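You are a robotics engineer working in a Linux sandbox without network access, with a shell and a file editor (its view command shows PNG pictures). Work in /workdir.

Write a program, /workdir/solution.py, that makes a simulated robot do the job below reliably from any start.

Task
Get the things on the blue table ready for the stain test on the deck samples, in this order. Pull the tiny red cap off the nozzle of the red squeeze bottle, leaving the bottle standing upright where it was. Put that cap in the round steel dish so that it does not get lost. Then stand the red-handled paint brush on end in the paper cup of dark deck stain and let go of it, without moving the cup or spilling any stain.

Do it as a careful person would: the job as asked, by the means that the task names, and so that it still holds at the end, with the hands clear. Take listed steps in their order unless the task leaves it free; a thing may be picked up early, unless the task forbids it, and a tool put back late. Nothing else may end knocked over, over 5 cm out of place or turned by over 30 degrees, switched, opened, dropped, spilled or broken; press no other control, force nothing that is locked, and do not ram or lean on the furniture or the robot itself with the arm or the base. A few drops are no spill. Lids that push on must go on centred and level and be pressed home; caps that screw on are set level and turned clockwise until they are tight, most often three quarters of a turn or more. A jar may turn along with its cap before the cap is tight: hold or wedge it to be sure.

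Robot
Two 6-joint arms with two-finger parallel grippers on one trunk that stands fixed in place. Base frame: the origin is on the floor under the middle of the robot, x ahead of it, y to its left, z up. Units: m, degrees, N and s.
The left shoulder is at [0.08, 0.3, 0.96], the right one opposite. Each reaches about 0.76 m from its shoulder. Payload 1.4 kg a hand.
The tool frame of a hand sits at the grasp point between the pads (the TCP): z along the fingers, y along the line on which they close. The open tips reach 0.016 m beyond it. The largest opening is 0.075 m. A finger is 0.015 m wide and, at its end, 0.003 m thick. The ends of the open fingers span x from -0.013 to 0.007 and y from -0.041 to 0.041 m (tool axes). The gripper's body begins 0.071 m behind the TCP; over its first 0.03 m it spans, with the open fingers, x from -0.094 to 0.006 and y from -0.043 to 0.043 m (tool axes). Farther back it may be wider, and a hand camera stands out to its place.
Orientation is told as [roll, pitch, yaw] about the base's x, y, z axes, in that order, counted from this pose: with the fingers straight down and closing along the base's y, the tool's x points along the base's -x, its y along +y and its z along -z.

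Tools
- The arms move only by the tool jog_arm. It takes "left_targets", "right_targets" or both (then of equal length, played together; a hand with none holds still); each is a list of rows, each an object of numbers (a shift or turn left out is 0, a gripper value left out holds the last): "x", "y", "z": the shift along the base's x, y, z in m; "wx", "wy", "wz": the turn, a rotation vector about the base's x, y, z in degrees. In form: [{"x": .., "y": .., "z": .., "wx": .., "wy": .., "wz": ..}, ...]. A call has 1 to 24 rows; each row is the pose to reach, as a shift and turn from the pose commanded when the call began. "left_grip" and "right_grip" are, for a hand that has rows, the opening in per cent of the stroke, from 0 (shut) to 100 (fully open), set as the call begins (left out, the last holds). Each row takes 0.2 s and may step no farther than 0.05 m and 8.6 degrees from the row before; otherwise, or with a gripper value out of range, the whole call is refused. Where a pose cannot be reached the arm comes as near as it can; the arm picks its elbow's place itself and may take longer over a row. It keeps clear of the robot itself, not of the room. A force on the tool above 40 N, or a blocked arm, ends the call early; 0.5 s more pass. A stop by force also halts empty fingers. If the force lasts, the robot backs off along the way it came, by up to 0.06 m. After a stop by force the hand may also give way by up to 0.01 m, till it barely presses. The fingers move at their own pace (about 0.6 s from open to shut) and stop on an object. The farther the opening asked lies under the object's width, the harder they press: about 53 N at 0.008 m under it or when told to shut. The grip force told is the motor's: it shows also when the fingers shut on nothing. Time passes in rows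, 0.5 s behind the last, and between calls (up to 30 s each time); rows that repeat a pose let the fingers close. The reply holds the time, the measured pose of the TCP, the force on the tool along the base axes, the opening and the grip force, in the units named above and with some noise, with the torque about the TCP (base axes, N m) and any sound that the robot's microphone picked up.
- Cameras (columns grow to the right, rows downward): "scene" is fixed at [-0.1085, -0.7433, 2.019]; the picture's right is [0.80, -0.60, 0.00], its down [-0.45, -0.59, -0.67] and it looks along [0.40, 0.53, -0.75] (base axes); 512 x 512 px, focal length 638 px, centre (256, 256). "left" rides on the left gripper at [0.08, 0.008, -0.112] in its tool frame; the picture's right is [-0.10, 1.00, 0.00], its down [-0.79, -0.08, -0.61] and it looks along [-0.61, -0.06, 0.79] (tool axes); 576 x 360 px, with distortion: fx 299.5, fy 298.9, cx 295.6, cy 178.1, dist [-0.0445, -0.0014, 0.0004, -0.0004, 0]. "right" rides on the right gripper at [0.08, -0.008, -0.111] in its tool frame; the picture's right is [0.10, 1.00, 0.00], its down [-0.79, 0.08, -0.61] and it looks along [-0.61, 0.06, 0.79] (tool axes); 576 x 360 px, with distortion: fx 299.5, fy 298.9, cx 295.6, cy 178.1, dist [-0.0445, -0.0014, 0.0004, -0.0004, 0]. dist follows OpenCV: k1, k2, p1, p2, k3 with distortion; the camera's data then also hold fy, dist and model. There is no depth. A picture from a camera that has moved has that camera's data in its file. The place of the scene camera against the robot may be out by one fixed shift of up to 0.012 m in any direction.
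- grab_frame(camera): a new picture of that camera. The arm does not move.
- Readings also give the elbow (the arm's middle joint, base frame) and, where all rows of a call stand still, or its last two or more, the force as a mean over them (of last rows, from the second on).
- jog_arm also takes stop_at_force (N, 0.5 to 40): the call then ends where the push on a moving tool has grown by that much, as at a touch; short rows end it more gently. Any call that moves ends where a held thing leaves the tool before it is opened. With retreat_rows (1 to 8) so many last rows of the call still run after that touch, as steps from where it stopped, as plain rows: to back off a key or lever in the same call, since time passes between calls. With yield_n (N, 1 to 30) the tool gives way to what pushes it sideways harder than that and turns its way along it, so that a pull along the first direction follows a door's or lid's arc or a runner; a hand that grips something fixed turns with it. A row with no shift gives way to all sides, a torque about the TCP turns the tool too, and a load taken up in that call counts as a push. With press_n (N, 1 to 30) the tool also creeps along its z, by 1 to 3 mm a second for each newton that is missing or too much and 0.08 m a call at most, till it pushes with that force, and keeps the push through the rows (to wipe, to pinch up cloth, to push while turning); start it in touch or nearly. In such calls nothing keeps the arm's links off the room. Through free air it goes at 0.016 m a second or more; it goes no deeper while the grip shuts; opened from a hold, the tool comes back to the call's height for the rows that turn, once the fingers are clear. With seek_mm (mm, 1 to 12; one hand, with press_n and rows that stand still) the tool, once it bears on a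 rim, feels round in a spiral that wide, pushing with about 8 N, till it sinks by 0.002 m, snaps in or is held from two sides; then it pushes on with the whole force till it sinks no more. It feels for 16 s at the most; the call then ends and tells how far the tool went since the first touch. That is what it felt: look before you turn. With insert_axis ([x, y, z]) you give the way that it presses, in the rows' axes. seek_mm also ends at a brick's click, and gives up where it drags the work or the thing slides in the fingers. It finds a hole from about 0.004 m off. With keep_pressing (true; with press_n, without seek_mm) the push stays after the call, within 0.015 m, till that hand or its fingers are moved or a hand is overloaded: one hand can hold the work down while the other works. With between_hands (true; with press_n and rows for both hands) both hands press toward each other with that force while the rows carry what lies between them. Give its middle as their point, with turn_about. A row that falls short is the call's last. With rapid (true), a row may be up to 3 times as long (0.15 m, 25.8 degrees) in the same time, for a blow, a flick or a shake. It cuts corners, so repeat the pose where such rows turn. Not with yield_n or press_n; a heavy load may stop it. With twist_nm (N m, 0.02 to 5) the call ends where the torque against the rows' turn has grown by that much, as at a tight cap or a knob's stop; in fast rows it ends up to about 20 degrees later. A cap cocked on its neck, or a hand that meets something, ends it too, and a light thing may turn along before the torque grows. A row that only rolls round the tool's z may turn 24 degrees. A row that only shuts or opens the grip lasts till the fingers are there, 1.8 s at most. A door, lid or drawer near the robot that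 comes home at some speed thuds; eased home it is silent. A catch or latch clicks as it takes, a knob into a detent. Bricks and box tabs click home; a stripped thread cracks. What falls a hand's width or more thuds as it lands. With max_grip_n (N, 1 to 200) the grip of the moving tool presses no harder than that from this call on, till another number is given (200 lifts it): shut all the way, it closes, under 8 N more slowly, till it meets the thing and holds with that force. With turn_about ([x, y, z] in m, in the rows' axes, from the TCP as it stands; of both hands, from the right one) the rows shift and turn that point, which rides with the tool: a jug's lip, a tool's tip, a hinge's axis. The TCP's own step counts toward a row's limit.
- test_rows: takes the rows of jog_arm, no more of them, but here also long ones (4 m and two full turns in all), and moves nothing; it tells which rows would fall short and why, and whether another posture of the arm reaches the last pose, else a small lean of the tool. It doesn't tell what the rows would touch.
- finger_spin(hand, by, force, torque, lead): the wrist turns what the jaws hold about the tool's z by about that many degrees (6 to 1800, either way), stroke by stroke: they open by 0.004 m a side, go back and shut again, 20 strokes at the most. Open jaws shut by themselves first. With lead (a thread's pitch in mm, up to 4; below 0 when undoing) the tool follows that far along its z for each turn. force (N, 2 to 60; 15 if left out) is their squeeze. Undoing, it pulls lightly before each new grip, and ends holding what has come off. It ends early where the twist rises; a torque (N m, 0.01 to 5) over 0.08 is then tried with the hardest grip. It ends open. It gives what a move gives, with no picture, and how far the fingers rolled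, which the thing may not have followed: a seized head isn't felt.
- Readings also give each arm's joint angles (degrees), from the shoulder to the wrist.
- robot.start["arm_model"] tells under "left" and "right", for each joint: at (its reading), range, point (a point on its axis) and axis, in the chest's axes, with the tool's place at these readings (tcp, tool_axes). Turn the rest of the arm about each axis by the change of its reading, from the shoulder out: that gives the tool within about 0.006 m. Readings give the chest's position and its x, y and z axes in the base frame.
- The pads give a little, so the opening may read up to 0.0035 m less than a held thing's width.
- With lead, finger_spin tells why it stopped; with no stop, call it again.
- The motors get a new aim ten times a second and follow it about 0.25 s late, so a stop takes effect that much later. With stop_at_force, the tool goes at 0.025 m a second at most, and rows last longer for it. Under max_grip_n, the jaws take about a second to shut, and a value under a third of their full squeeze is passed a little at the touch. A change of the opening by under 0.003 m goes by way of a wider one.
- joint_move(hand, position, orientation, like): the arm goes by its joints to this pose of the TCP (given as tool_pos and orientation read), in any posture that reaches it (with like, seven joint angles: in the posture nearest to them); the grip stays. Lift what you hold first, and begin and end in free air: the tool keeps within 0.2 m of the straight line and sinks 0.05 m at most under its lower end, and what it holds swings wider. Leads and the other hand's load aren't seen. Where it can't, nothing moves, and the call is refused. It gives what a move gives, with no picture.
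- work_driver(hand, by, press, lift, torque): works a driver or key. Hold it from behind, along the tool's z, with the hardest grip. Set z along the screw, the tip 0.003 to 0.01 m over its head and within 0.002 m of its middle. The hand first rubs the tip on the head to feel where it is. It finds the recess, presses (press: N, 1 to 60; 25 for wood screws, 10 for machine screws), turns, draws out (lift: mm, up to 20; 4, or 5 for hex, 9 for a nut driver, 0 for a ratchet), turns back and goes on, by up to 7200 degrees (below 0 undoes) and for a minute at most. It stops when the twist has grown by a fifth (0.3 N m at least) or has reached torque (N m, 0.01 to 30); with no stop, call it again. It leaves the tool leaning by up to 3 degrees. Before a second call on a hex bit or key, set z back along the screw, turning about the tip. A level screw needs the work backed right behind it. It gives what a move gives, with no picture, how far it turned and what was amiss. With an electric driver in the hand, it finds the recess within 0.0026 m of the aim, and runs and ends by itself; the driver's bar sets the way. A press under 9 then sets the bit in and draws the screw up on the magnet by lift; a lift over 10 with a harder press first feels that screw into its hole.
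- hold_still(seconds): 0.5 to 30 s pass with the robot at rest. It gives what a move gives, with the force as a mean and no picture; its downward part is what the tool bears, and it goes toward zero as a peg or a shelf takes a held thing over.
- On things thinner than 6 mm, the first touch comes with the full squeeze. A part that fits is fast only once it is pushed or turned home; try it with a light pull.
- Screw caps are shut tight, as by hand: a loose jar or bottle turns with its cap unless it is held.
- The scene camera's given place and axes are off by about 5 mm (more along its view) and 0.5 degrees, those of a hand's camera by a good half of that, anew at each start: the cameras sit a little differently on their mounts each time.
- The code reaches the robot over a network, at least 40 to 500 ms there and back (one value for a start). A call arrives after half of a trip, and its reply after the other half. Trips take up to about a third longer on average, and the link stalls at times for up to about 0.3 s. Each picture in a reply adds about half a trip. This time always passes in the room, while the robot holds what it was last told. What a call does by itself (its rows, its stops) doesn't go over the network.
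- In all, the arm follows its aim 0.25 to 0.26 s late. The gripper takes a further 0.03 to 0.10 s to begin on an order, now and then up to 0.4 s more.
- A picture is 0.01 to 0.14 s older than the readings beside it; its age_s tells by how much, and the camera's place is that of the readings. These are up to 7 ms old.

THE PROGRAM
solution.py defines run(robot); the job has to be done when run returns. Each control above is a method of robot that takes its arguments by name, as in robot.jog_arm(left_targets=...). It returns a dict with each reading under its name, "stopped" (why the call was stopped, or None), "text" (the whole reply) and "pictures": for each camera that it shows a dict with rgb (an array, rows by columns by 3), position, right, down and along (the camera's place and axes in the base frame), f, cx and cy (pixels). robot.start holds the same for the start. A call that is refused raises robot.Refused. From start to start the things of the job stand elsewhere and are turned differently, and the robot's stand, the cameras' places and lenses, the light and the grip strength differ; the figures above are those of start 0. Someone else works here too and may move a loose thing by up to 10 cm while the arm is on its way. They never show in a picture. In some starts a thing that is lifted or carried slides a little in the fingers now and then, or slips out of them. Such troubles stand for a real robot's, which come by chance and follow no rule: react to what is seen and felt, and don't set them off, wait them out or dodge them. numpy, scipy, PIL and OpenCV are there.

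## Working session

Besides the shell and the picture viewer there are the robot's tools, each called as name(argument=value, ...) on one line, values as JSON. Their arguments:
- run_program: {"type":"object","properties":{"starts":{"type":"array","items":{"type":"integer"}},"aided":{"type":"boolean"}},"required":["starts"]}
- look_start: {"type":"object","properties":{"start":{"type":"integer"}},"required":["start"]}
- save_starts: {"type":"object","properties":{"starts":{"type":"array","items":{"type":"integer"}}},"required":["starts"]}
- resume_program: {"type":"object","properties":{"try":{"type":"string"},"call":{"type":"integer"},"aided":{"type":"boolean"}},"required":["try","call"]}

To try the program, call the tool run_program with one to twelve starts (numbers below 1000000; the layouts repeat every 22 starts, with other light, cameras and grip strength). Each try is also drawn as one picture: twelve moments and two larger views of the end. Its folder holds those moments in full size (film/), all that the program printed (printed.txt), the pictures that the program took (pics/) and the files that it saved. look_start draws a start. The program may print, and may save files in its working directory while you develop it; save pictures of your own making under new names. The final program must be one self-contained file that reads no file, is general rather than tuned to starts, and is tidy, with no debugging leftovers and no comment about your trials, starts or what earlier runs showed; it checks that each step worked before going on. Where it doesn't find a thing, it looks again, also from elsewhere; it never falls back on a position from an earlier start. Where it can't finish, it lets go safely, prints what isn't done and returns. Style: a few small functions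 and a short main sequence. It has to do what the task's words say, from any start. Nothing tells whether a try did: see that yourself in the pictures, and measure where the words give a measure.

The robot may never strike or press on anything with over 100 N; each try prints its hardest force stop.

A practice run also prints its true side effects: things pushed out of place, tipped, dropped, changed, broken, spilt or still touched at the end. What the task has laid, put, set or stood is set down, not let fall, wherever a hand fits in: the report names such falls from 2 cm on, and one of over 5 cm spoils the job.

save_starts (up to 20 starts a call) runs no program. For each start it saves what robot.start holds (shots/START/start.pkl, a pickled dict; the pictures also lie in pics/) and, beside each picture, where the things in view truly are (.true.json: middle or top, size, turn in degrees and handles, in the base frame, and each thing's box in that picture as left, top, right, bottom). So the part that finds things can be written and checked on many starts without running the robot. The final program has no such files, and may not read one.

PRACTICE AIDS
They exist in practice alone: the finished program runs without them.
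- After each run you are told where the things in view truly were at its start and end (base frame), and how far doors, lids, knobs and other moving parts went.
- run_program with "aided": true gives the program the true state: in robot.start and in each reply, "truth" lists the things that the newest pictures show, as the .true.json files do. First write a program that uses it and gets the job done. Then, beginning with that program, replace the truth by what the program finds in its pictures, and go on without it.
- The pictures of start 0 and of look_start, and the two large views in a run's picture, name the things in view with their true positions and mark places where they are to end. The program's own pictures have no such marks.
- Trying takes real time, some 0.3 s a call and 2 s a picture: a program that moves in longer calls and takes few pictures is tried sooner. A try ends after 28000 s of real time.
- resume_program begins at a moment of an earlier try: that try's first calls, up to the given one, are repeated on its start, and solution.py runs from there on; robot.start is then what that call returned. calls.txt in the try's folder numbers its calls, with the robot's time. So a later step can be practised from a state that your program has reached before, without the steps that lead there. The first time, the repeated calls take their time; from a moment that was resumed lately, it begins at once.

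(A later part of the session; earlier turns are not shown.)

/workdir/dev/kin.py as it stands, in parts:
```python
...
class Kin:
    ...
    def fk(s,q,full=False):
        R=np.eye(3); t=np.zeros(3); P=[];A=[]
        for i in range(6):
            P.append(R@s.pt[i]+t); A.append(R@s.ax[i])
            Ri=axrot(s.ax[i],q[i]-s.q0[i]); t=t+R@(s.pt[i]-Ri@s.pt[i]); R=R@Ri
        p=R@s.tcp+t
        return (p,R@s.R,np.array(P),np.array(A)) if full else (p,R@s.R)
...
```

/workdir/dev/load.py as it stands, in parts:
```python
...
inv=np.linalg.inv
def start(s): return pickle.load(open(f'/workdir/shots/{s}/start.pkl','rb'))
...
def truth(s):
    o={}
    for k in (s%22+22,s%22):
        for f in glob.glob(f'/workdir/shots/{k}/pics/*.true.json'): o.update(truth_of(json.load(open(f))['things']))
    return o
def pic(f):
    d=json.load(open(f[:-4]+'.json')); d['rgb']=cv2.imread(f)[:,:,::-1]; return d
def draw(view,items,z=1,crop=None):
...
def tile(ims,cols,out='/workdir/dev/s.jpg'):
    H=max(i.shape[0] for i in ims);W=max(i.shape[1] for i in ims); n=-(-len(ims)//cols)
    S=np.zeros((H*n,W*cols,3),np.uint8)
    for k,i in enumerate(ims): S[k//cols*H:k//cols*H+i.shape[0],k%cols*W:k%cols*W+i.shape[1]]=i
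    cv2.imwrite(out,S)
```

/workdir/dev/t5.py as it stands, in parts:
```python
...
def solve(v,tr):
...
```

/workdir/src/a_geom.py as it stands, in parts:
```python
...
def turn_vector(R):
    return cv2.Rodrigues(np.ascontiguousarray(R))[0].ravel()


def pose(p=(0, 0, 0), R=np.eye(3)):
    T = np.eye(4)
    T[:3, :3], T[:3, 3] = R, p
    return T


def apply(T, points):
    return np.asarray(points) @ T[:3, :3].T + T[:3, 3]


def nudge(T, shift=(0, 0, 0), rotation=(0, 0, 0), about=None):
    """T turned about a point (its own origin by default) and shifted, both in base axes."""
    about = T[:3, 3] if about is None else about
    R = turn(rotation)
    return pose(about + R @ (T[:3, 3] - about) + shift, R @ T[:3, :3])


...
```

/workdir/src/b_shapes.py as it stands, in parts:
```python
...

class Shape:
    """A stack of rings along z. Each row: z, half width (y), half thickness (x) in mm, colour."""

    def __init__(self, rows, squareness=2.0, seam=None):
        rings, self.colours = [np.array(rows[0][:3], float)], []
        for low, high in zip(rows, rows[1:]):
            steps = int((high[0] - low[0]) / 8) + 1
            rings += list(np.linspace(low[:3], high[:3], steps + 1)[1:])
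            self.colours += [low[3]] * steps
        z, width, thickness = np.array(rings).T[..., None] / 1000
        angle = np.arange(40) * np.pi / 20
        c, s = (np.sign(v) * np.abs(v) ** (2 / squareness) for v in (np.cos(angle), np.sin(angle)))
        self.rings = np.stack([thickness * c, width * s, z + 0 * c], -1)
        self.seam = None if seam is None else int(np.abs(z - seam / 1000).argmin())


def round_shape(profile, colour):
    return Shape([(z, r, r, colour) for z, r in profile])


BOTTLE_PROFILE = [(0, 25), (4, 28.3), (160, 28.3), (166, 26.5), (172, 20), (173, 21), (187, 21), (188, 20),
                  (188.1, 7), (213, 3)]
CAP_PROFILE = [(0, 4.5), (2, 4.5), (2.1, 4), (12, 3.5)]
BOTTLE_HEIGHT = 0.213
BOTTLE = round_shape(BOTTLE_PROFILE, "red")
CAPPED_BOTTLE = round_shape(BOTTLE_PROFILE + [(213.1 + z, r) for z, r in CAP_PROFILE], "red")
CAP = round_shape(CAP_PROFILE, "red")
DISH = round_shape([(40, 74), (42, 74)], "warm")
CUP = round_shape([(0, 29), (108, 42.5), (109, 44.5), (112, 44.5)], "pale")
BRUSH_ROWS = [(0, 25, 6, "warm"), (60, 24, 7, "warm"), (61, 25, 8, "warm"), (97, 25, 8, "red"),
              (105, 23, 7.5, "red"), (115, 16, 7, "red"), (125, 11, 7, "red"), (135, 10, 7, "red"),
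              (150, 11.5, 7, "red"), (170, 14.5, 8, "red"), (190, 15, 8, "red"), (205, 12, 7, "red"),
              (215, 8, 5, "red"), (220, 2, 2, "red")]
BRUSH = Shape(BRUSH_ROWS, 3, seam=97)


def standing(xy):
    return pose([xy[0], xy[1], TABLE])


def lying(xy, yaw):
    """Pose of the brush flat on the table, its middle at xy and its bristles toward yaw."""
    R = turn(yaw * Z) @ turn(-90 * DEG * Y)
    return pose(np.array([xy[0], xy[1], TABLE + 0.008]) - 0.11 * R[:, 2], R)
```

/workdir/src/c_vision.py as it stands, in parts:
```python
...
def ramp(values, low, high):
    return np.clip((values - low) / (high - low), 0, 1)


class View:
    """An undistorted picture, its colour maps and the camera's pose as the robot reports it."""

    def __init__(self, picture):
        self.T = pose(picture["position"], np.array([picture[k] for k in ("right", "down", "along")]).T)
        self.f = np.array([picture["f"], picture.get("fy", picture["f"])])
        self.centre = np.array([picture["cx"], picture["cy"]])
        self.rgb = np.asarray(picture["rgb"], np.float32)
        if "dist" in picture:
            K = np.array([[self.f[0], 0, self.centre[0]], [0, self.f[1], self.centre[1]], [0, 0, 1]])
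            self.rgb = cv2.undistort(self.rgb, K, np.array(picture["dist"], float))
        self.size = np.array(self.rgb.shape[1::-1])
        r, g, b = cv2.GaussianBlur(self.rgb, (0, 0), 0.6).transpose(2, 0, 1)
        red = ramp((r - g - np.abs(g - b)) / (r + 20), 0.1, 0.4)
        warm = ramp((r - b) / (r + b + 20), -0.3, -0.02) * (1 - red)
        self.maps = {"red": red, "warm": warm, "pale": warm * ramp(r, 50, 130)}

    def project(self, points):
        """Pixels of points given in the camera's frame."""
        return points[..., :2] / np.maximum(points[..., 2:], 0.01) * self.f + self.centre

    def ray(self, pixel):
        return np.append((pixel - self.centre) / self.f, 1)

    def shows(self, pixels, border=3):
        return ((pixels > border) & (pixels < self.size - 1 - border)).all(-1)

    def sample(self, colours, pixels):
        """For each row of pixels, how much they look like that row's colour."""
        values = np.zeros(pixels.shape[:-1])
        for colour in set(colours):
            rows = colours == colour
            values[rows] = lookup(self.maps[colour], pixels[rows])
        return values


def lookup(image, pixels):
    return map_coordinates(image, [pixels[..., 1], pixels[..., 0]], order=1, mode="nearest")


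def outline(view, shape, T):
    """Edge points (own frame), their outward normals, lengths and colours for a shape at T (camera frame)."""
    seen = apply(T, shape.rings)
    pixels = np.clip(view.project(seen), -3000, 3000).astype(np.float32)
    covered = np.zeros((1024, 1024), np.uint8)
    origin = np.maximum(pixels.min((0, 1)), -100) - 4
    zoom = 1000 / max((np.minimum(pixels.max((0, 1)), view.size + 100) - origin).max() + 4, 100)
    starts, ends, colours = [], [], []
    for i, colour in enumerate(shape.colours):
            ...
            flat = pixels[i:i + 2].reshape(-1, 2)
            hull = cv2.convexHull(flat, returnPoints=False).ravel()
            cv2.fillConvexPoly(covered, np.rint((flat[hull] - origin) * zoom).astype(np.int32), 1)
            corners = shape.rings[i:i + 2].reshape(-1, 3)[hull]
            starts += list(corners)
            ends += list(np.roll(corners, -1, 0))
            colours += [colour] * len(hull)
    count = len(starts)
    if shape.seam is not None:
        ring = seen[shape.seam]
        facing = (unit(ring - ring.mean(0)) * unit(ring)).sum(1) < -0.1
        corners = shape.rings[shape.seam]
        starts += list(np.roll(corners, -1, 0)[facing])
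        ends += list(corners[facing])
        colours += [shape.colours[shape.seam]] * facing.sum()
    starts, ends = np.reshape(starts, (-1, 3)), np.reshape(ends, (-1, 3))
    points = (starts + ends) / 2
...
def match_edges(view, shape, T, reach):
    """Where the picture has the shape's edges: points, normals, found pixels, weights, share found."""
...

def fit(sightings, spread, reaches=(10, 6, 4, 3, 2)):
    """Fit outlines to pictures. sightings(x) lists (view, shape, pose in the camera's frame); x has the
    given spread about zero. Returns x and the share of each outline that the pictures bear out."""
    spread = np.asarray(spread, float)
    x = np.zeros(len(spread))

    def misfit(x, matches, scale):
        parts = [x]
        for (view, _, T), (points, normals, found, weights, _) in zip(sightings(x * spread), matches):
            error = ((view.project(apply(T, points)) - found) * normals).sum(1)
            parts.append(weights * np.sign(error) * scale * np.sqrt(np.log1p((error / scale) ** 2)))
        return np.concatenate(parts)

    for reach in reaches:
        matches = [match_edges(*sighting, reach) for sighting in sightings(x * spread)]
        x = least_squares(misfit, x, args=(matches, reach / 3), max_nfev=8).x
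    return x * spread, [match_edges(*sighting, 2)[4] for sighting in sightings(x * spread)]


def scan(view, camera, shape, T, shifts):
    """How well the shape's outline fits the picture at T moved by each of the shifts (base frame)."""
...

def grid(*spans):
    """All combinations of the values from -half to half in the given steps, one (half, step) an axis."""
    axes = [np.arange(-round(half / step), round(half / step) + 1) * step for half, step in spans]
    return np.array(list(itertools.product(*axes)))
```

View /workdir/dev/s.jpg

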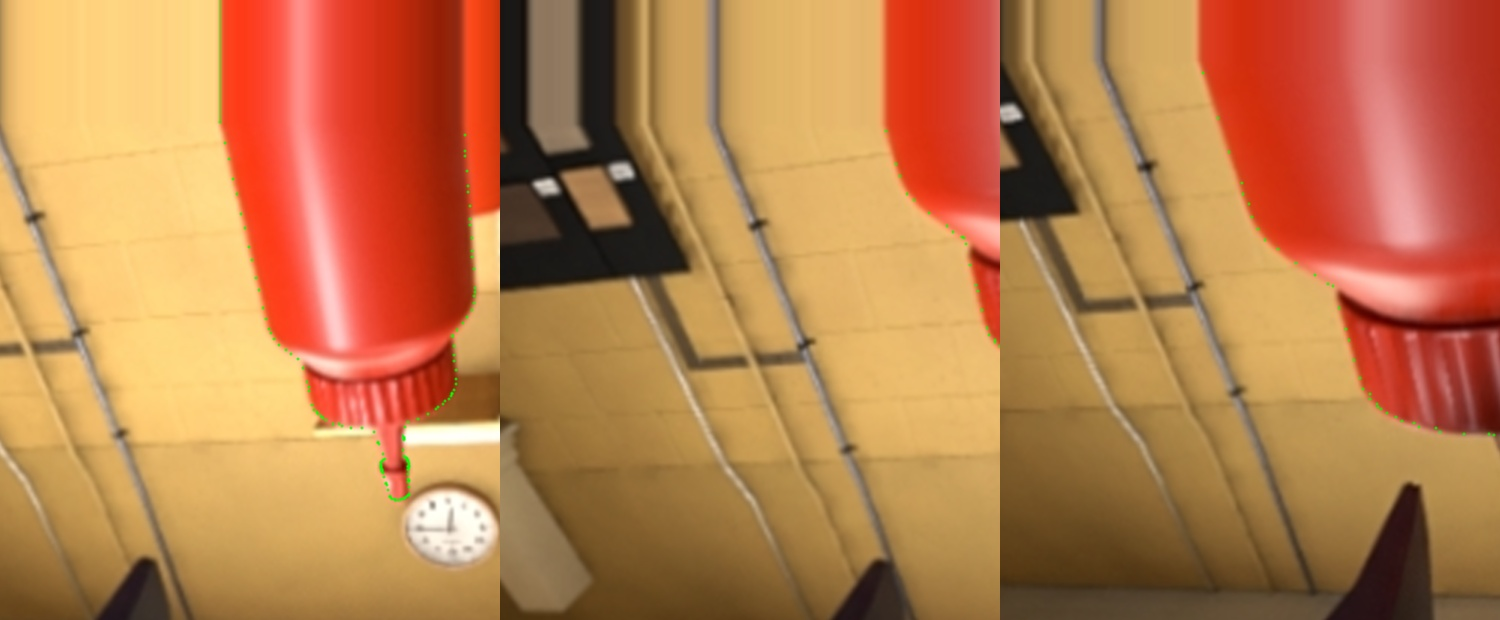

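```bash
cd /workdir; python3 - <<'E'
import re
s=open('src/b_shapes.py').read()
a=s.index('BOTTLE_PROFILE'); b=s.index('def standing')
s=s[:a]+'''BOTTLE_PROFILE = [(0, 24.5), (4, 28.5), (162, 28.5), (165.6, 28.1), (171, 23.8), (174, 20), (174.1, 21.5),
                  (188.5, 21.3), (189.5, 20.7), (189.6, 7.2), (213.1, 2.4)]
CAP_PROFILE = [(0, 4.3), (1.9, 4.3), (2, 4), (11.4, 3.2)]
BOTTLE = round_shape(BOTTLE_PROFILE, "red")
CAPPED_BOTTLE = round_shape(BOTTLE_PROFILE + [(213.2 + z, r) for z, r in CAP_PROFILE], "red")
CAP = round_shape(CAP_PROFILE, "red")
DISH = round_shape([(39.6, 75), (41.6, 75)], "warm")
CUP = round_shape([(0, 30.5), (107.5, 43.3), (108.5, 45.2), (111.5, 45.2)], "pale")
BRUSH = Shape([(0, 25, 5, "warm"), (5, 26.5, 7.5, "warm"), (58, 26, 9, "warm"), (92.6, 25.9, 8, "red"),
               (93, 23, 6.6, "red"), (105, 21.3, 6, "red"), (112, 19, 6, "red"), (124, 13.4, 5.8, "red"),
               (132, 10.6, 5.4, "red"), (142, 9.5, 5.3, "red"), (154, 10.7, 5.4, "red"),
               (180, 14.6, 6.1, "red"), (192, 15, 6, "red"), (207, 13.5, 5.8, "red"),
               (214, 11.6, 5.4, "red"), (219, 7.2, 4.1, "red"), (222, 1.4, 1.7, "red")], 3, seam=93)


'''+s[b:]
s=s.replace("- 0.11 * R[:, 2], R)","- 0.111 * R[:, 2], R)")
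open('src/b_shapes.py','w').write(s)
E
cat > dev/t8.py <<'E'
exec(open('/workdir/dev/load.py').read())
from scipy.spatial.transform import Rotation as Rot
def tool(r,side): return pose(r[side+'_tool_pos'],Rot.from_euler('xyz',r[side+'_orientation'],degrees=True).as_matrix()@np.diag([-1.,1,-1]))
for side in('left','right'):
    M=np.array([inv(tool(start(s),side))@View(start(s)['pictures'][side]).T for s in range(40) if s!=9])
    print(side,M.mean(0),M.std(0).max())
    if side=='left': m=M.mean(0)
ims=[]
for f in ('runs/005_start1/pics/008_left.png','runs/006_start7/pics/015_left.png'):
    v=View(pic(f)); im=cv2.resize(v.rgb[120:300,90:490,::-1].clip(0,255).astype(np.uint8),None,fx=4,fy=4,interpolation=cv2.INTER_CUBIC)
    im=(255*(im/255)**.6).astype(np.uint8)
    for sy in(-1,1):
      for x in (.007,-.008):
        for z in(.016,0,-.02,-.04):
            q=(v.project(apply(inv(m),[x,sy*.0375,z]))-[90,120]+.5)*4; cv2.circle(im,tuple(q.astype(int).tolist()),3,(0,255,0) if x>0 else (0,0,255),-1)
    ims.append(im)
tile(ims,1)
E
python3 dev/t8.py
```

```text
left [[-0.0974 -0.7871 -0.6091  0.0798]
 [ 0.9952 -0.077  -0.0597  0.0078]
 [ 0.0001 -0.612   0.7909 -0.1115]
 [ 0.      0.      0.      1.    ]] 0.0010515966835102373
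right [[ 0.0973 -0.7871 -0.6091  0.08  ]
 [ 0.9953  0.0769  0.0596 -0.0077]
 [-0.0001 -0.612   0.7909 -0.1117]
 [ 0.      0.      0.      1.    ]] 0.0009649690679405879
```

View /workdir/dev/s.jpg

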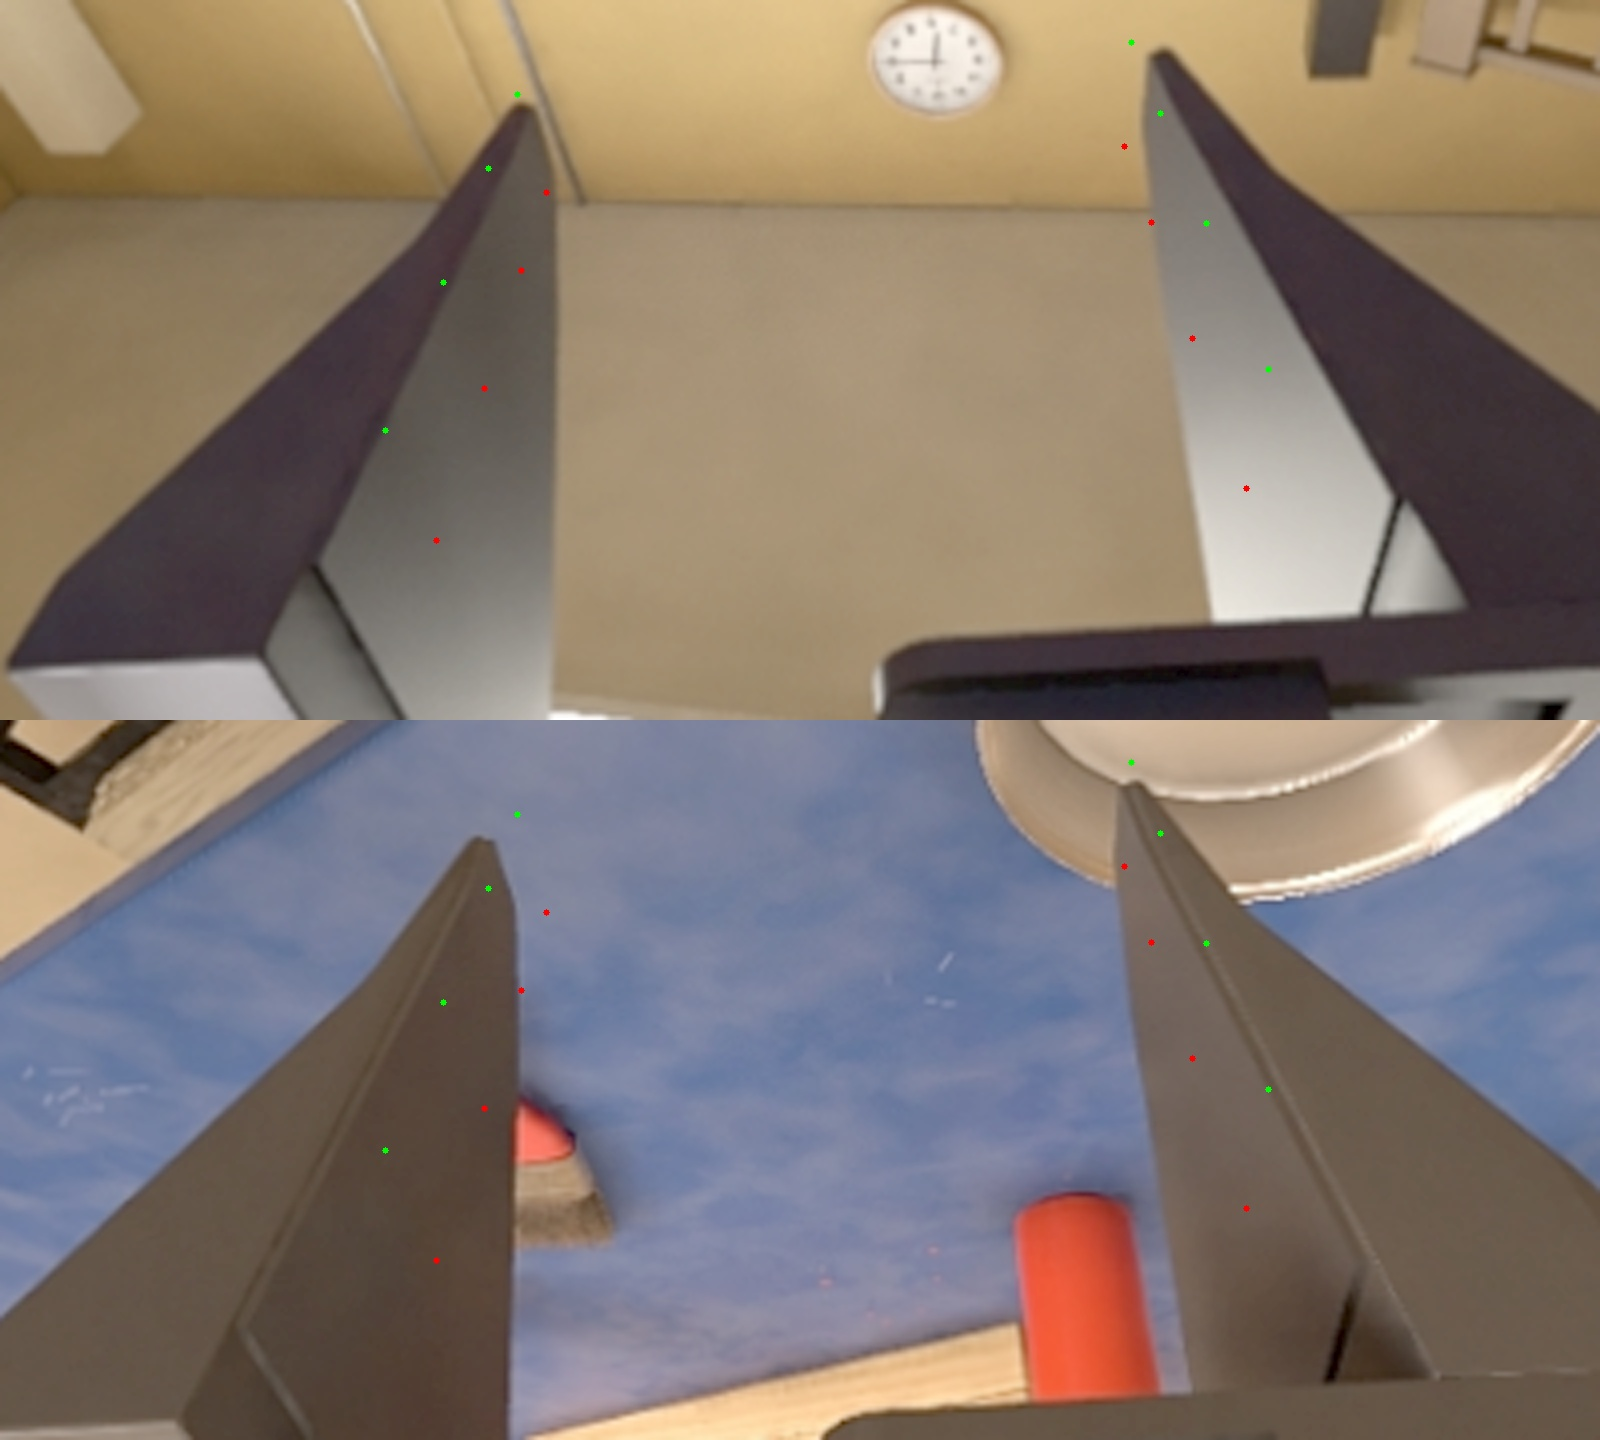

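```bash
cd /workdir; python3 - <<'E'
s=open('src/c_vision.py').read()
s=s.replace('''"pale": warm * ramp(r, 50, 130)}''','''"pale": warm * ramp(r, 50, 130),
                     "dull": 1 - ramp(np.abs(r - b), 25, 70)}''')
open('src/c_vision.py','w').write(s)
E
cat > dev/t9.py <<'E'
exec(open('/workdir/dev/load.py').read())
from scipy.spatial.transform import Rotation as Rot
def tool(r,side): return pose(r[side+'_tool_pos'],Rot.from_euler('xyz',r[side+'_orientation'],degrees=True).as_matrix()@np.diag([-1.,1,-1]))
class F: seam=None
def finger(y,sg):
    rows=np.array([[16,5,-3,3],[-11,6,-22,5],[-45,6,-49,20]],float)
    rows[0,1:]+=y[0:3]; rows[1]+=[y[3],y[8],y[4],y[5]]; rows[2,1:]+=[y[8],y[6],y[7]]
    rows=np.vstack([np.linspace(rows[0],rows[1],6)[:-1],np.linspace(rows[1],rows[2],8)])
    f=F(); f.rings=np.array([[[lo,0,z],[hi,0,z],[lo,sg*t,z],[hi,sg*min(t,3),z]] for z,lo,hi,t in rows])/1000; f.colours=['dull']*(len(rows)-1); f.rows=rows
    return f
V=[]
for s in range(40):
    if s==9: continue
    for side in('left','right'):
        v=View(start(s)['pictures'][side]); V.append([v,inv(tool(start(s),side))@v.T,s,side])
y=np.zeros(9); N=9
X0=[]
for v,M,s,side in V:
    G=grid((.008,.001),(.008,.001),(0,1))
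    sc=sum(scan(v,M,finger(y,g),pose([0,g*.0375,0]),G) for g in(-1,1)); X0.append(np.r_[-G[sc.argmax()],0,0,0])
X0=np.array(X0); spread=np.array([.003]*3+[.005]*3)
for it,reach in enumerate((8,6,4,3,2,2,2,2,2)):
    H=np.eye(N)/3**2; g=y/9; back=[];tot=cnt=0;shs=[]
    for (v,M,s,side),x in zip(V,X0):
        J=[];r=[]
        for sg in(-1,1):
            f=finger(y,sg); TT=lambda x:inv(nudge(M,x[:3],x[3:]))@pose([0,sg*.0375,0])
            p,n,fo,w,sh=match_edges(v,f,TT(x),reach); shs.append(sh)
            ok=p[:,2]>-.044; p,n,fo,w=p[ok],n[ok],fo[ok],w[ok]
            A=f.rings.reshape(-1,3); mid=(A[:,None]+A[None])/2; ij=[np.unravel_index(np.linalg.norm(mid-q,axis=2).argmin(),mid.shape[:2]) for q in p]
            res=lambda p,T:((v.project(apply(T,p))-fo)*n).sum(1)
            r0=res(p,TT(x)); w=w/np.sqrt(1+(r0/(reach/3))**2); j=np.zeros((len(p),N+6))
            for a in range(N):
                B=finger(y+.01*np.eye(N)[a],sg).rings.reshape(-1,3); j[:,a]=(res(np.array([(B[i]+B[k])/2 for i,k in ij]),TT(x))-r0)/.01
            for a in range(6): j[:,N+a]=(res(p,TT(x+np.eye(6)[a]*1e-5))-r0)/1e-5
            J.append(j*w[:,None]); r.append(r0*w); tot+=(r0**2*w**2).sum(); cnt+=(w**2).sum()
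        J=np.vstack(J);r=np.concatenate(r); A=J.T@J; b=J.T@r
        Cc=inv(A[N:,N:]+np.diag(1/spread**2)); bc=b[N:]+x/spread**2
        H+=A[:N,:N]-A[:N,N:]@Cc@A[N:,:N]; g=g+b[:N]-A[:N,N:]@Cc@bc; back.append((Cc,bc,A[N:,:N]))
    dy=-np.linalg.solve(H,g) if it>0 else 0*y; y+=dy
    for x,(Cc,bc,B) in zip(X0,back): x-=Cc@(bc+B@dy)
    print(it,np.sqrt(tot/cnt).round(3),np.abs(dy).max().round(2),np.percentile(shs,[5,25,50]))
print(finger(y,1).rows[[0,5,-1]])
for k in(0,1): print(X0[k::2].mean(0),X0[k::2].std(0))
tile([draw(V[k][0],[(finger(y,sg),inv(nudge(V[k][1],X0[k][:3],X0[k][3:]))@pose([0,sg*.0375,0])) for sg in(-1,1)],2,(800,340)) for k in (0,1,4,5,20,21)],2)
E
python3 dev/t9.py
```

```text
0 2.079 0.0 [0.     0.0741 0.1823]
1 0.973 7.58 [0.0845 0.3245 0.5043]
2 0.401 2.19 [0.0974 0.364  0.6111]
3 0.237 0.42 [0.094  0.3588 0.6106]
4 0.203 0.14 [0.0955 0.3582 0.6141]
5 0.197 0.03 [0.0964 0.3561 0.6092]
6 0.196 0.01 [0.0973 0.3557 0.6091]
7 0.196 0.01 [0.0981 0.3556 0.609 ]
8 0.196 0.0 [0.0982 0.3556 0.609 ]
[[ 16.       5.8111  -7.0476   2.7749]
 [-15.3659   9.0648 -28.8724   5.6781]
 [-45.       9.0648 -47.81    17.9897]]
[-0.0001  0.0004  0.0001 -0.0031  0.0002  0.0013] [0.0028 0.0016 0.0033 0.0021 0.0022 0.0014]
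[ 0.0003  0.0004  0.0001  0.0015  0.     -0.0021] [0.0027 0.0014 0.003  0.0022 0.0022 0.0017]
```

View /workdir/dev/s.jpg

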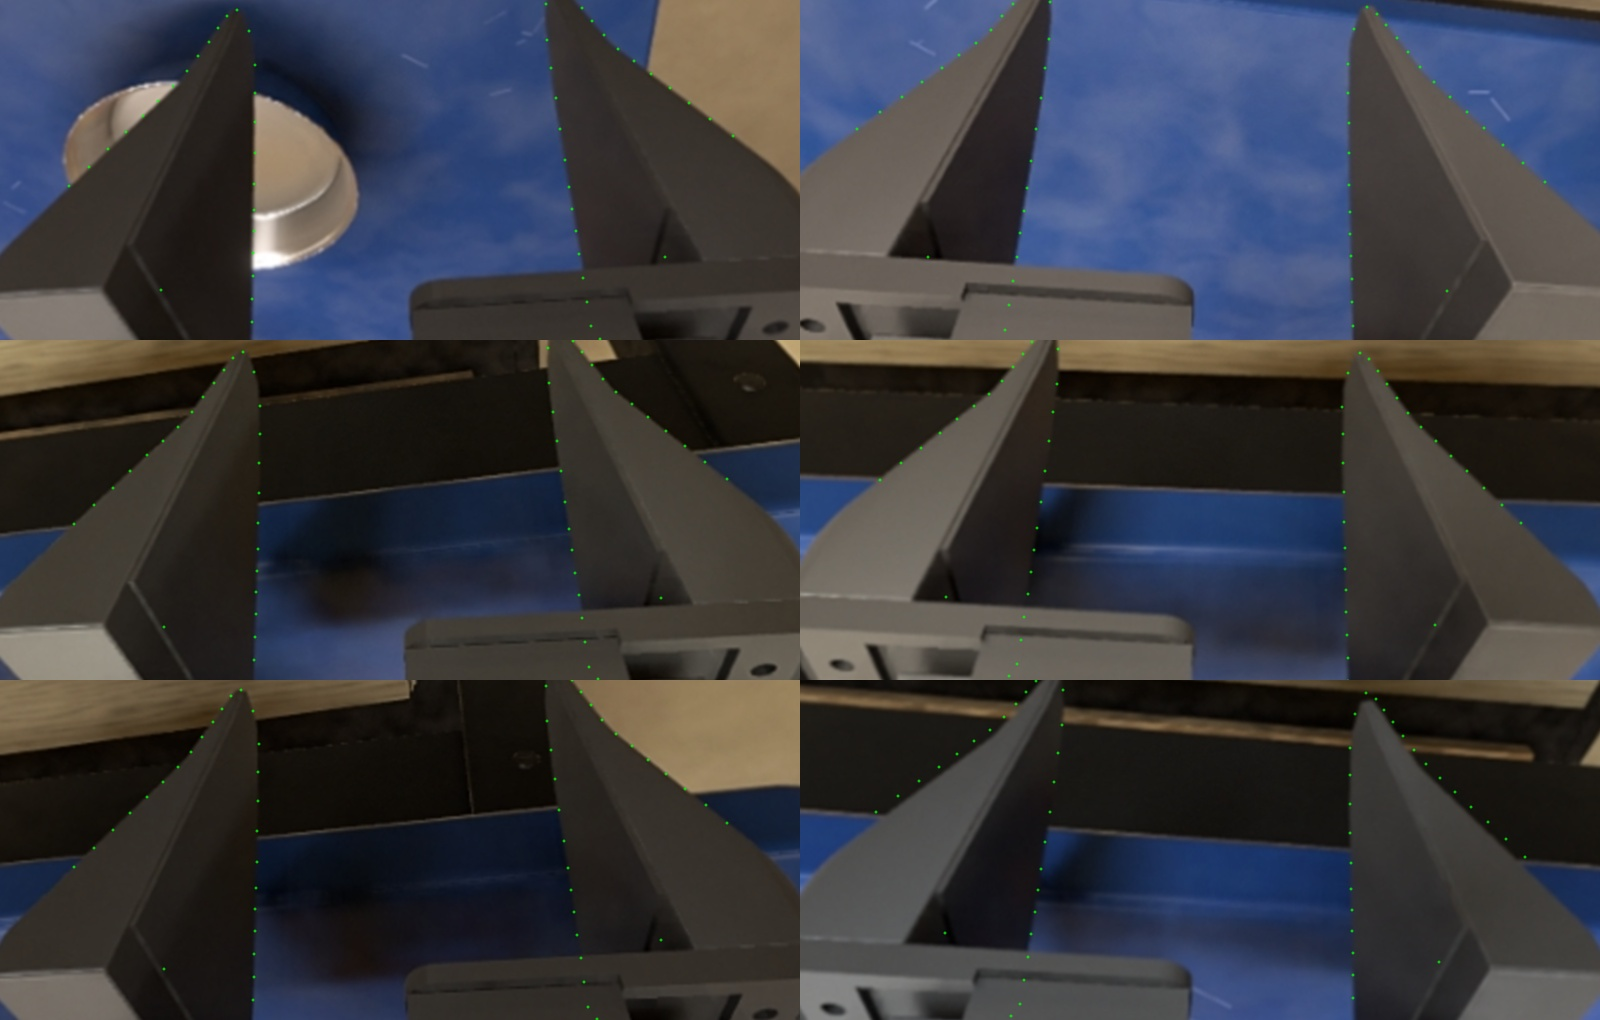

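```bash
cd /workdir; cat > dev/t10.py <<'E'
exec(open('/workdir/dev/load.py').read())
sys.path.insert(0,'dev'); import kin
SH=dict(bottle=CAPPED_BOTTLE,dish=DISH,cup=CUP,brush=BRUSH)
H=pickle.load(open('dev/hand.pkl','rb'))
for s in(0,7,8):
  for side in('left','right'):
    K=kin.Kin(start(s),side); fk=lambda q:pose(*K.fk(q)); tr=truth(s); D=[]
    for o in H:
        if o['s']!=s or o['side']!=side or sum(np.array(o['sh'])>.45)<3: continue
        v=View(o['pic']); cam=o['cam']
        x,sh=fit(lambda x:[(v,SH[k],inv(nudge(cam,x[:3],x[3:]))@tr[k]) for k in SH],[.02]*3+[.05]*3,(4,3,2)); cam=nudge(cam,x[:3],x[3:])
        q=o['q']*DEG; D.append((q,inv(fk(q))@v.T,cam))
    def res(x):
        r=[]
        for q,M,cam in D:
            T=fk(q+x[:6])@nudge(M,x[6:9],x[9:]); r.append(np.r_[(T-cam)[:3,3]/.002,turn_vector(T[:3,:3]@cam[:3,:3].T)/(.3*DEG)])
        return np.r_[np.ravel(r),x[:6]/(3*DEG),x[6:9]/.003,x[9:]/.005]
    x=least_squares(res,np.zeros(12)).x; r=res(x)[:-12].reshape(-1,6)
    print(s,side,len(D),'dq',(x[:6]/DEG).round(1),'mount',(x[6:9]*1000).round(1),'rms mm',(r[:,:3].std(0)*2).round(1),'deg',(r[:,3:].std(0)*.3).round(2))
E
python3 dev/t10.py
```

```text
0 left 8 dq [ 0.6 -1.4  0.8 -1.4  0.3 -1.6] mount [ 2.8 -3.8  1.6] rms mm [1.4 1.6 1.5] deg [0.17 0.15 0.12]
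0 right 8 dq [ 0.9  0.9 -0.5  0.2  1.5 -1.7] mount [-2.9 -3.  -1.2] rms mm [1.2 0.8 1.9] deg [0.26 0.12 0.13]
7 left 8 dq [-2.1  0.2  1.7  0.8 -2.3 -0.8] mount [-2.7  3.6  1. ] rms mm [2.3 2.  3.9] deg [0.4  0.44 0.15]
7 right 8 dq [ 0.6  0.4 -0.6 -0.1  1.2 -0.3] mount [ 2.7 -1.2 -3.1] rms mm [1.4 1.4 1.4] deg [0.21 0.13 0.14]
8 left 9 dq [ 0.9 -0.5  0.9 -0.8  1.5  1.2] mount [-1.5 -1.3  0.7] rms mm [1.5 1.7 1.9] deg [0.2  0.13 0.27]
8 right 11 dq [-1.  -1.   1.2  0.3 -2.2 -1.1] mount [ 4.3  0.7 -0.3] rms mm [1.4 1.5 2. ] deg [0.29 0.25 0.18]
```

```bash
cd /workdir; python3 - <<'E'
s=open('src/b_shapes.py').read()
a=s.index('class Shape'); b=s.index('BOTTLE_PROFILE =')
s=s[:a]+'''class Shape:
    """Rings of points stacked along z (m), the colour of each stretch, and a ring where the colour changes."""

    def __init__(self, rings, colours, seam=None):
        fine, self.colours = [rings[0]], []
        for low, high, colour in zip(rings, rings[1:], colours):
            steps = int(abs(high[0, 2] - low[0, 2]) / 0.008) + 1
            fine += list(np.linspace(low, high, steps + 1)[1:])
            self.colours += [colour] * steps
        self.rings = np.array(fine)
        self.seam = seam and self.colours.index(seam)


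def oval_shape(rows, squareness=2, seam=None):
    """Rows of z, half width (y) and half thickness (x) in mm, and the colour from there on."""
    angle = np.arange(40) * np.pi / 20
    c, s = (np.sign(v) * np.abs(v) ** (2 / squareness) for v in (np.cos(angle), np.sin(angle)))
    rings = [np.stack([thick * c, wide * s, z + 0 * c], -1) / 1000 for z, wide, thick, _ in rows]
    return Shape(rings, [row[3] for row in rows], seam)


def round_shape(profile, colour):
    return oval_shape([(z, r, r, colour) for z, r in profile])


def finger_shape(side):
    sections = [(16, 5.8, -7, 2.8), (-15.4, 9, -28.9, 5.7), (-45, 9, -47.8, 18)]
    rings = [np.array([[low, 0, z], [high, 0, z], [low, side * thick, z], [high, side * 2.8, z]]) / 1000
             for z, low, high, thick in sections]
    return Shape(rings, ["dull"] * 2)


FINGERS = {side: finger_shape(side) for side in (-1, 1)}
'''+s[b:]
s=s.replace('BRUSH = Shape([(0, 25, 5, "warm"), (5, 26.5, 7.5, "warm")','BRUSH = oval_shape([(0, 25, 5, "dark"), (5, 26.5, 7.5, "dark")').replace('seam=93','seam="red"').replace('\n               (','\n                    (')
open('src/b_shapes.py','w').write(s)

s=open('src/c_vision.py').read()
a=s.index('class View'); b=s.index('def outline')
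s=s[:a]+'''class View:
    """An undistorted picture with its colour maps, taken by an eye (the scene camera or an arm)."""

    def __init__(self, picture, eye=None):
        self.eye = eye
        self.T = pose(picture["position"], np.array([picture[k] for k in ("right", "down", "along")]).T)
        self.f = np.array([picture["f"], picture.get("fy", picture["f"])])
        self.centre = np.array([picture["cx"], picture["cy"]])
        self.rgb = np.asarray(picture["rgb"], np.float32)
        if "dist" in picture:
            K = np.array([[self.f[0], 0, self.centre[0]], [0, self.f[1], self.centre[1]], [0, 0, 1]])
            self.rgb = cv2.undistort(self.rgb, K, np.array(picture["dist"], float))
        self.size = np.array(self.rgb.shape[1::-1])
        self.clear = np.pad(np.ones(self.size[::-1] - 6, np.uint8), 3)
        r, g, b = cv2.GaussianBlur(self.rgb, (0, 0), 0.6).transpose(2, 0, 1)
        red = ramp((r - g - np.abs(g - b)) / (r + 20), 0.1, 0.4)
        warm = ramp((r - b) / (r + b + 20), -0.3, -0.02) * (1 - red)
        self.maps = {"red": red, "warm": warm, "pale": warm * ramp(r, 50, 130),
                     "dark": warm * (1 - ramp(r, 110, 190)), "dull": 1 - ramp(np.abs(r - b), 25, 70)}

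    def camera(self):
        return self.eye.camera(self)

    def project(self, points):
        """Pixels of points given in the camera's frame."""
        return points[..., :2] / np.maximum(points[..., 2:], 0.01) * self.f + self.centre

    def hide(self, points):
        """Leave out the part of the picture that these points (camera frame) enclose."""
        hull = cv2.convexHull(np.rint(self.project(points)).astype(np.int32))
        cv2.fillConvexPoly(self.clear, hull, 0)

    def shows(self, pixels):
        at = np.clip(np.rint(pixels), 0, self.size - 1).astype(int)
        return self.clear[at[..., 1], at[..., 0]] > 0

    def sample(self, colours, pixels):
        """For each row of pixels, how much they look like that row's colour."""
        values = np.zeros(pixels.shape[:-1])
        for colour in set(colours):
            rows = colours == colour
            values[rows] = lookup(self.maps[colour], pixels[rows])
        return values


def lookup(image, pixels):
    return map_coordinates(image, [pixels[..., 1], pixels[..., 0]], order=1, mode="nearest")


'''+s[b:]
s=s.replace("if shape.seam is not None:","if shape.seam:")
a=s.index('def fit('); b=s.index('def grid')
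s=s[:a]+'''def fit(sightings, parts, reaches=(10, 6, 4, 3, 2)):
    """Fit outlines to pictures by changing the errors of the parts, each within about its spread.

    sightings() lists (view, shape, pose in the camera's frame). Returns the share of each outline
    that its picture bears out.
    """
    before = np.array([part.error for part in parts])
    spread = np.array([part.spread for part in parts], float)

    def misfit(x, matches, scale):
        change = np.zeros(spread.shape)
        change[spread > 0] = x
        for part, error in zip(parts, before + change * spread):
            part.error = error
        rows = [x]
        for (view, _, T), (points, normals, found, weights, _) in zip(sightings(), matches):
            miss = ((view.project(apply(T, points)) - found) * normals).sum(1)
            rows.append(weights * np.sign(miss) * scale * np.sqrt(np.log1p((miss / scale) ** 2)))
        return np.concatenate(rows)

    x = np.zeros((spread > 0).sum())
    for reach in reaches:
        matches = [match_edges(*sighting, reach) for sighting in sightings()]
        x = least_squares(misfit, x, args=(matches, reach / 3), method="lm", max_nfev=8 * (len(x) + 1)).x
        misfit(x, [], 1)
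    return [match_edges(*sighting, 2)[4] for sighting in sightings()]


def scan(view, camera, shape, T, shifts):
    """How well the shape's outline fits the picture at T moved by each of the shifts (base frame)."""
    to_camera = np.linalg.inv(camera)
    T = to_camera @ T
    points, normals, lengths, colours = outline(view, shape, T)
    near = (np.abs(view.project(apply(T, points)) - view.size / 2) < view.size / 2 + 30).all(1)
    lengths = lengths * near
    if lengths.sum() < 20:
        return np.zeros(len(shifts))
    picks = np.searchsorted(np.cumsum(lengths), (np.arange(70) + 0.5) / 70 * lengths.sum())
    seen = apply(T, points[picks])[:, None] + shifts @ to_camera[:3, :3].T
    pixels = view.project(seen)
    margin = normals[picks, None] * np.clip(0.005 * view.f[0] / np.maximum(seen[..., 2:], 0.01), 2, 10)
    visible = view.shows(pixels)
    contrast = view.sample(colours[picks], pixels - margin) - view.sample(colours[picks], pixels + margin)
    return (contrast * visible).sum(0) / np.maximum(visible.sum(0), 45)


def search(view, shape, poses, spots):
    """The best of the poses, moved to the best of the spots, and its score."""
    camera = view.camera()
    to_camera = np.linalg.inv(camera)
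    picks = np.linspace(0, len(shape.colours) - 1, 8).astype(int)
    best = 0, None
    for T in poses:
        axis = apply(T, shape.rings[picks].mean(1))
        pixels = view.project(apply(to_camera, axis[:, None] + spots))
        visible = view.shows(pixels)
        match = (view.sample(np.array(shape.colours)[picks], pixels) * visible).sum(0)
        likely = spots[match > 0.55 * np.maximum(visible.sum(0), 1)]
        tiles = np.floor(likely[:, :2] / 0.06) @ [1, 100]
        for tile in set(tiles):
            group = likely[tiles == tile]
            scores = scan(view, camera, shape, nudge(T, group.mean(0)), group - group.mean(0))
            if scores.max() > best[0]:
                best = scores.max(), nudge(T, group[scores.argmax()])
    return best


'''+s[b:]
open('src/c_vision.py','w').write(s)
E
cat > dev/t11.py <<'E'
exec(open('/workdir/dev/load.py').read())
class Eye:
    def camera(s,v): return v.T
SH=dict(bottle=CAPPED_BOTTLE,dish=DISH,cup=CUP,brush=BRUSH)
spots=grid((.33,.006),(.55,.006),(0,1))+[.58,-.08,0]
for s in range(40):
    if s==9: continue
    v=View(start(s)['pictures']['scene'],Eye()); tr=truth(s); o=f'{s:2d} ';t=time.time()
    for k in SH:
        poses=[lying((0,0),a*DEG) for a in range(0,360,10)] if k=='brush' else [standing((0,0))]
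        sc,T=search(v,SH[k],poses,spots)
        far=spots[np.linalg.norm(spots[:,:2]-apply(tr[k],[0,0,.111*(k=='brush')])[:2],axis=1)>.06]
        sc2,_=search(v,SH[k],poses,far)
        o+=f"{k} {sc:.2f}/{sc2:.2f} {np.linalg.norm((T-tr[k])[:2,3])*1000:3.0f} | " if k in tr else ''
    print(o,round(time.time()-t,1))
E
python3 dev/t11.py
```

```text
 0 bottle 0.86/0.46  19 | dish 0.95/0.29  19 | cup 0.98/0.30  17 | brush 0.86/0.41  14 |  3.7
 1 bottle 0.96/0.40  14 | dish 0.60/0.40   8 | cup 0.44/0.44 340 | brush 0.69/0.49  14 |  3.8
 2 bottle 0.94/0.47  28 | dish 0.81/0.29  22 | cup 0.64/0.29   7 | brush 0.86/0.56  18 |  3.8
 3 bottle 0.97/0.42   5 | dish 0.92/0.30   3 | cup 0.96/0.39   6 | brush 0.80/0.37  11 |  4.3
 4 bottle 0.98/0.54  17 | dish 0.71/0.35  20 | cup 0.90/0.57  12 | brush 0.77/0.39  11 |  5.6
 5 bottle 1.00/0.29  10 | dish 0.93/0.28  14 | cup 0.37/0.33  24 | brush 0.91/0.53   9 |  3.3
 6 bottle 0.98/0.48  25 | dish 0.83/0.29  25 | cup 0.83/0.35  27 | brush 0.83/0.46  25 |  6.9
 7 bottle 0.99/0.45  16 | dish 0.61/0.36  13 | cup 0.84/0.35  15 | brush 0.85/0.37  11 |  5.3
 8 bottle 0.89/0.54   6 | dish 0.67/0.35   6 | cup 0.55/0.55 362 | brush 0.79/0.41   3 |  4.1
10 bottle 1.00/0.48   6 | dish 0.53/0.35   5 | cup 0.62/0.30  10 | brush 0.77/0.77 403 |  9.9
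11 bottle 0.95/0.43  11 | dish 0.34/0.34 459 | cup 0.68/0.32  22 | brush 0.59/0.43   8 |  9.8
12 bottle 0.90/0.39  16 | dish 0.83/0.35  22 | cup 0.49/0.49 211 | brush 0.83/0.34   8 |  4.9
13 bottle 1.00/0.48   4 | dish 0.65/0.35   6 | cup 0.77/0.36   4 | brush 0.66/0.52  17 |  5.8
14 bottle 0.98/0.40  17 | dish 0.83/0.34  20 | cup 0.45/0.34  28 | brush 0.62/0.30   9 |  2.9Traceback (most recent call last):
  File "/workdir/dev/t11.py", line 12, in <module>
    far=spots[np.linalg.norm(spots[:,:2]-apply(tr[k],[0,0,.111*(k=='brush')])[:2],axis=1)>.06]
                                               ~~^^^
KeyError: 'cup'
```

```bash
cd /workdir; cat > dev/t12.py <<'E'
exec(open('/workdir/dev/load.py').read())
ims=[]
for s in (1,10,11):
    v=View(start(s)['pictures']['scene'])
    ims+=[v.rgb[160:,:,::-1].astype(np.uint8),(np.dstack([v.maps['dark'],v.maps['pale'],v.maps['red']])[160:]*255).astype(np.uint8),(np.dstack([v.maps['warm']]*3)[160:]*255).astype(np.uint8)]
tile(ims,3)
E
python3 dev/t12.py
```

```text
(no output)
```

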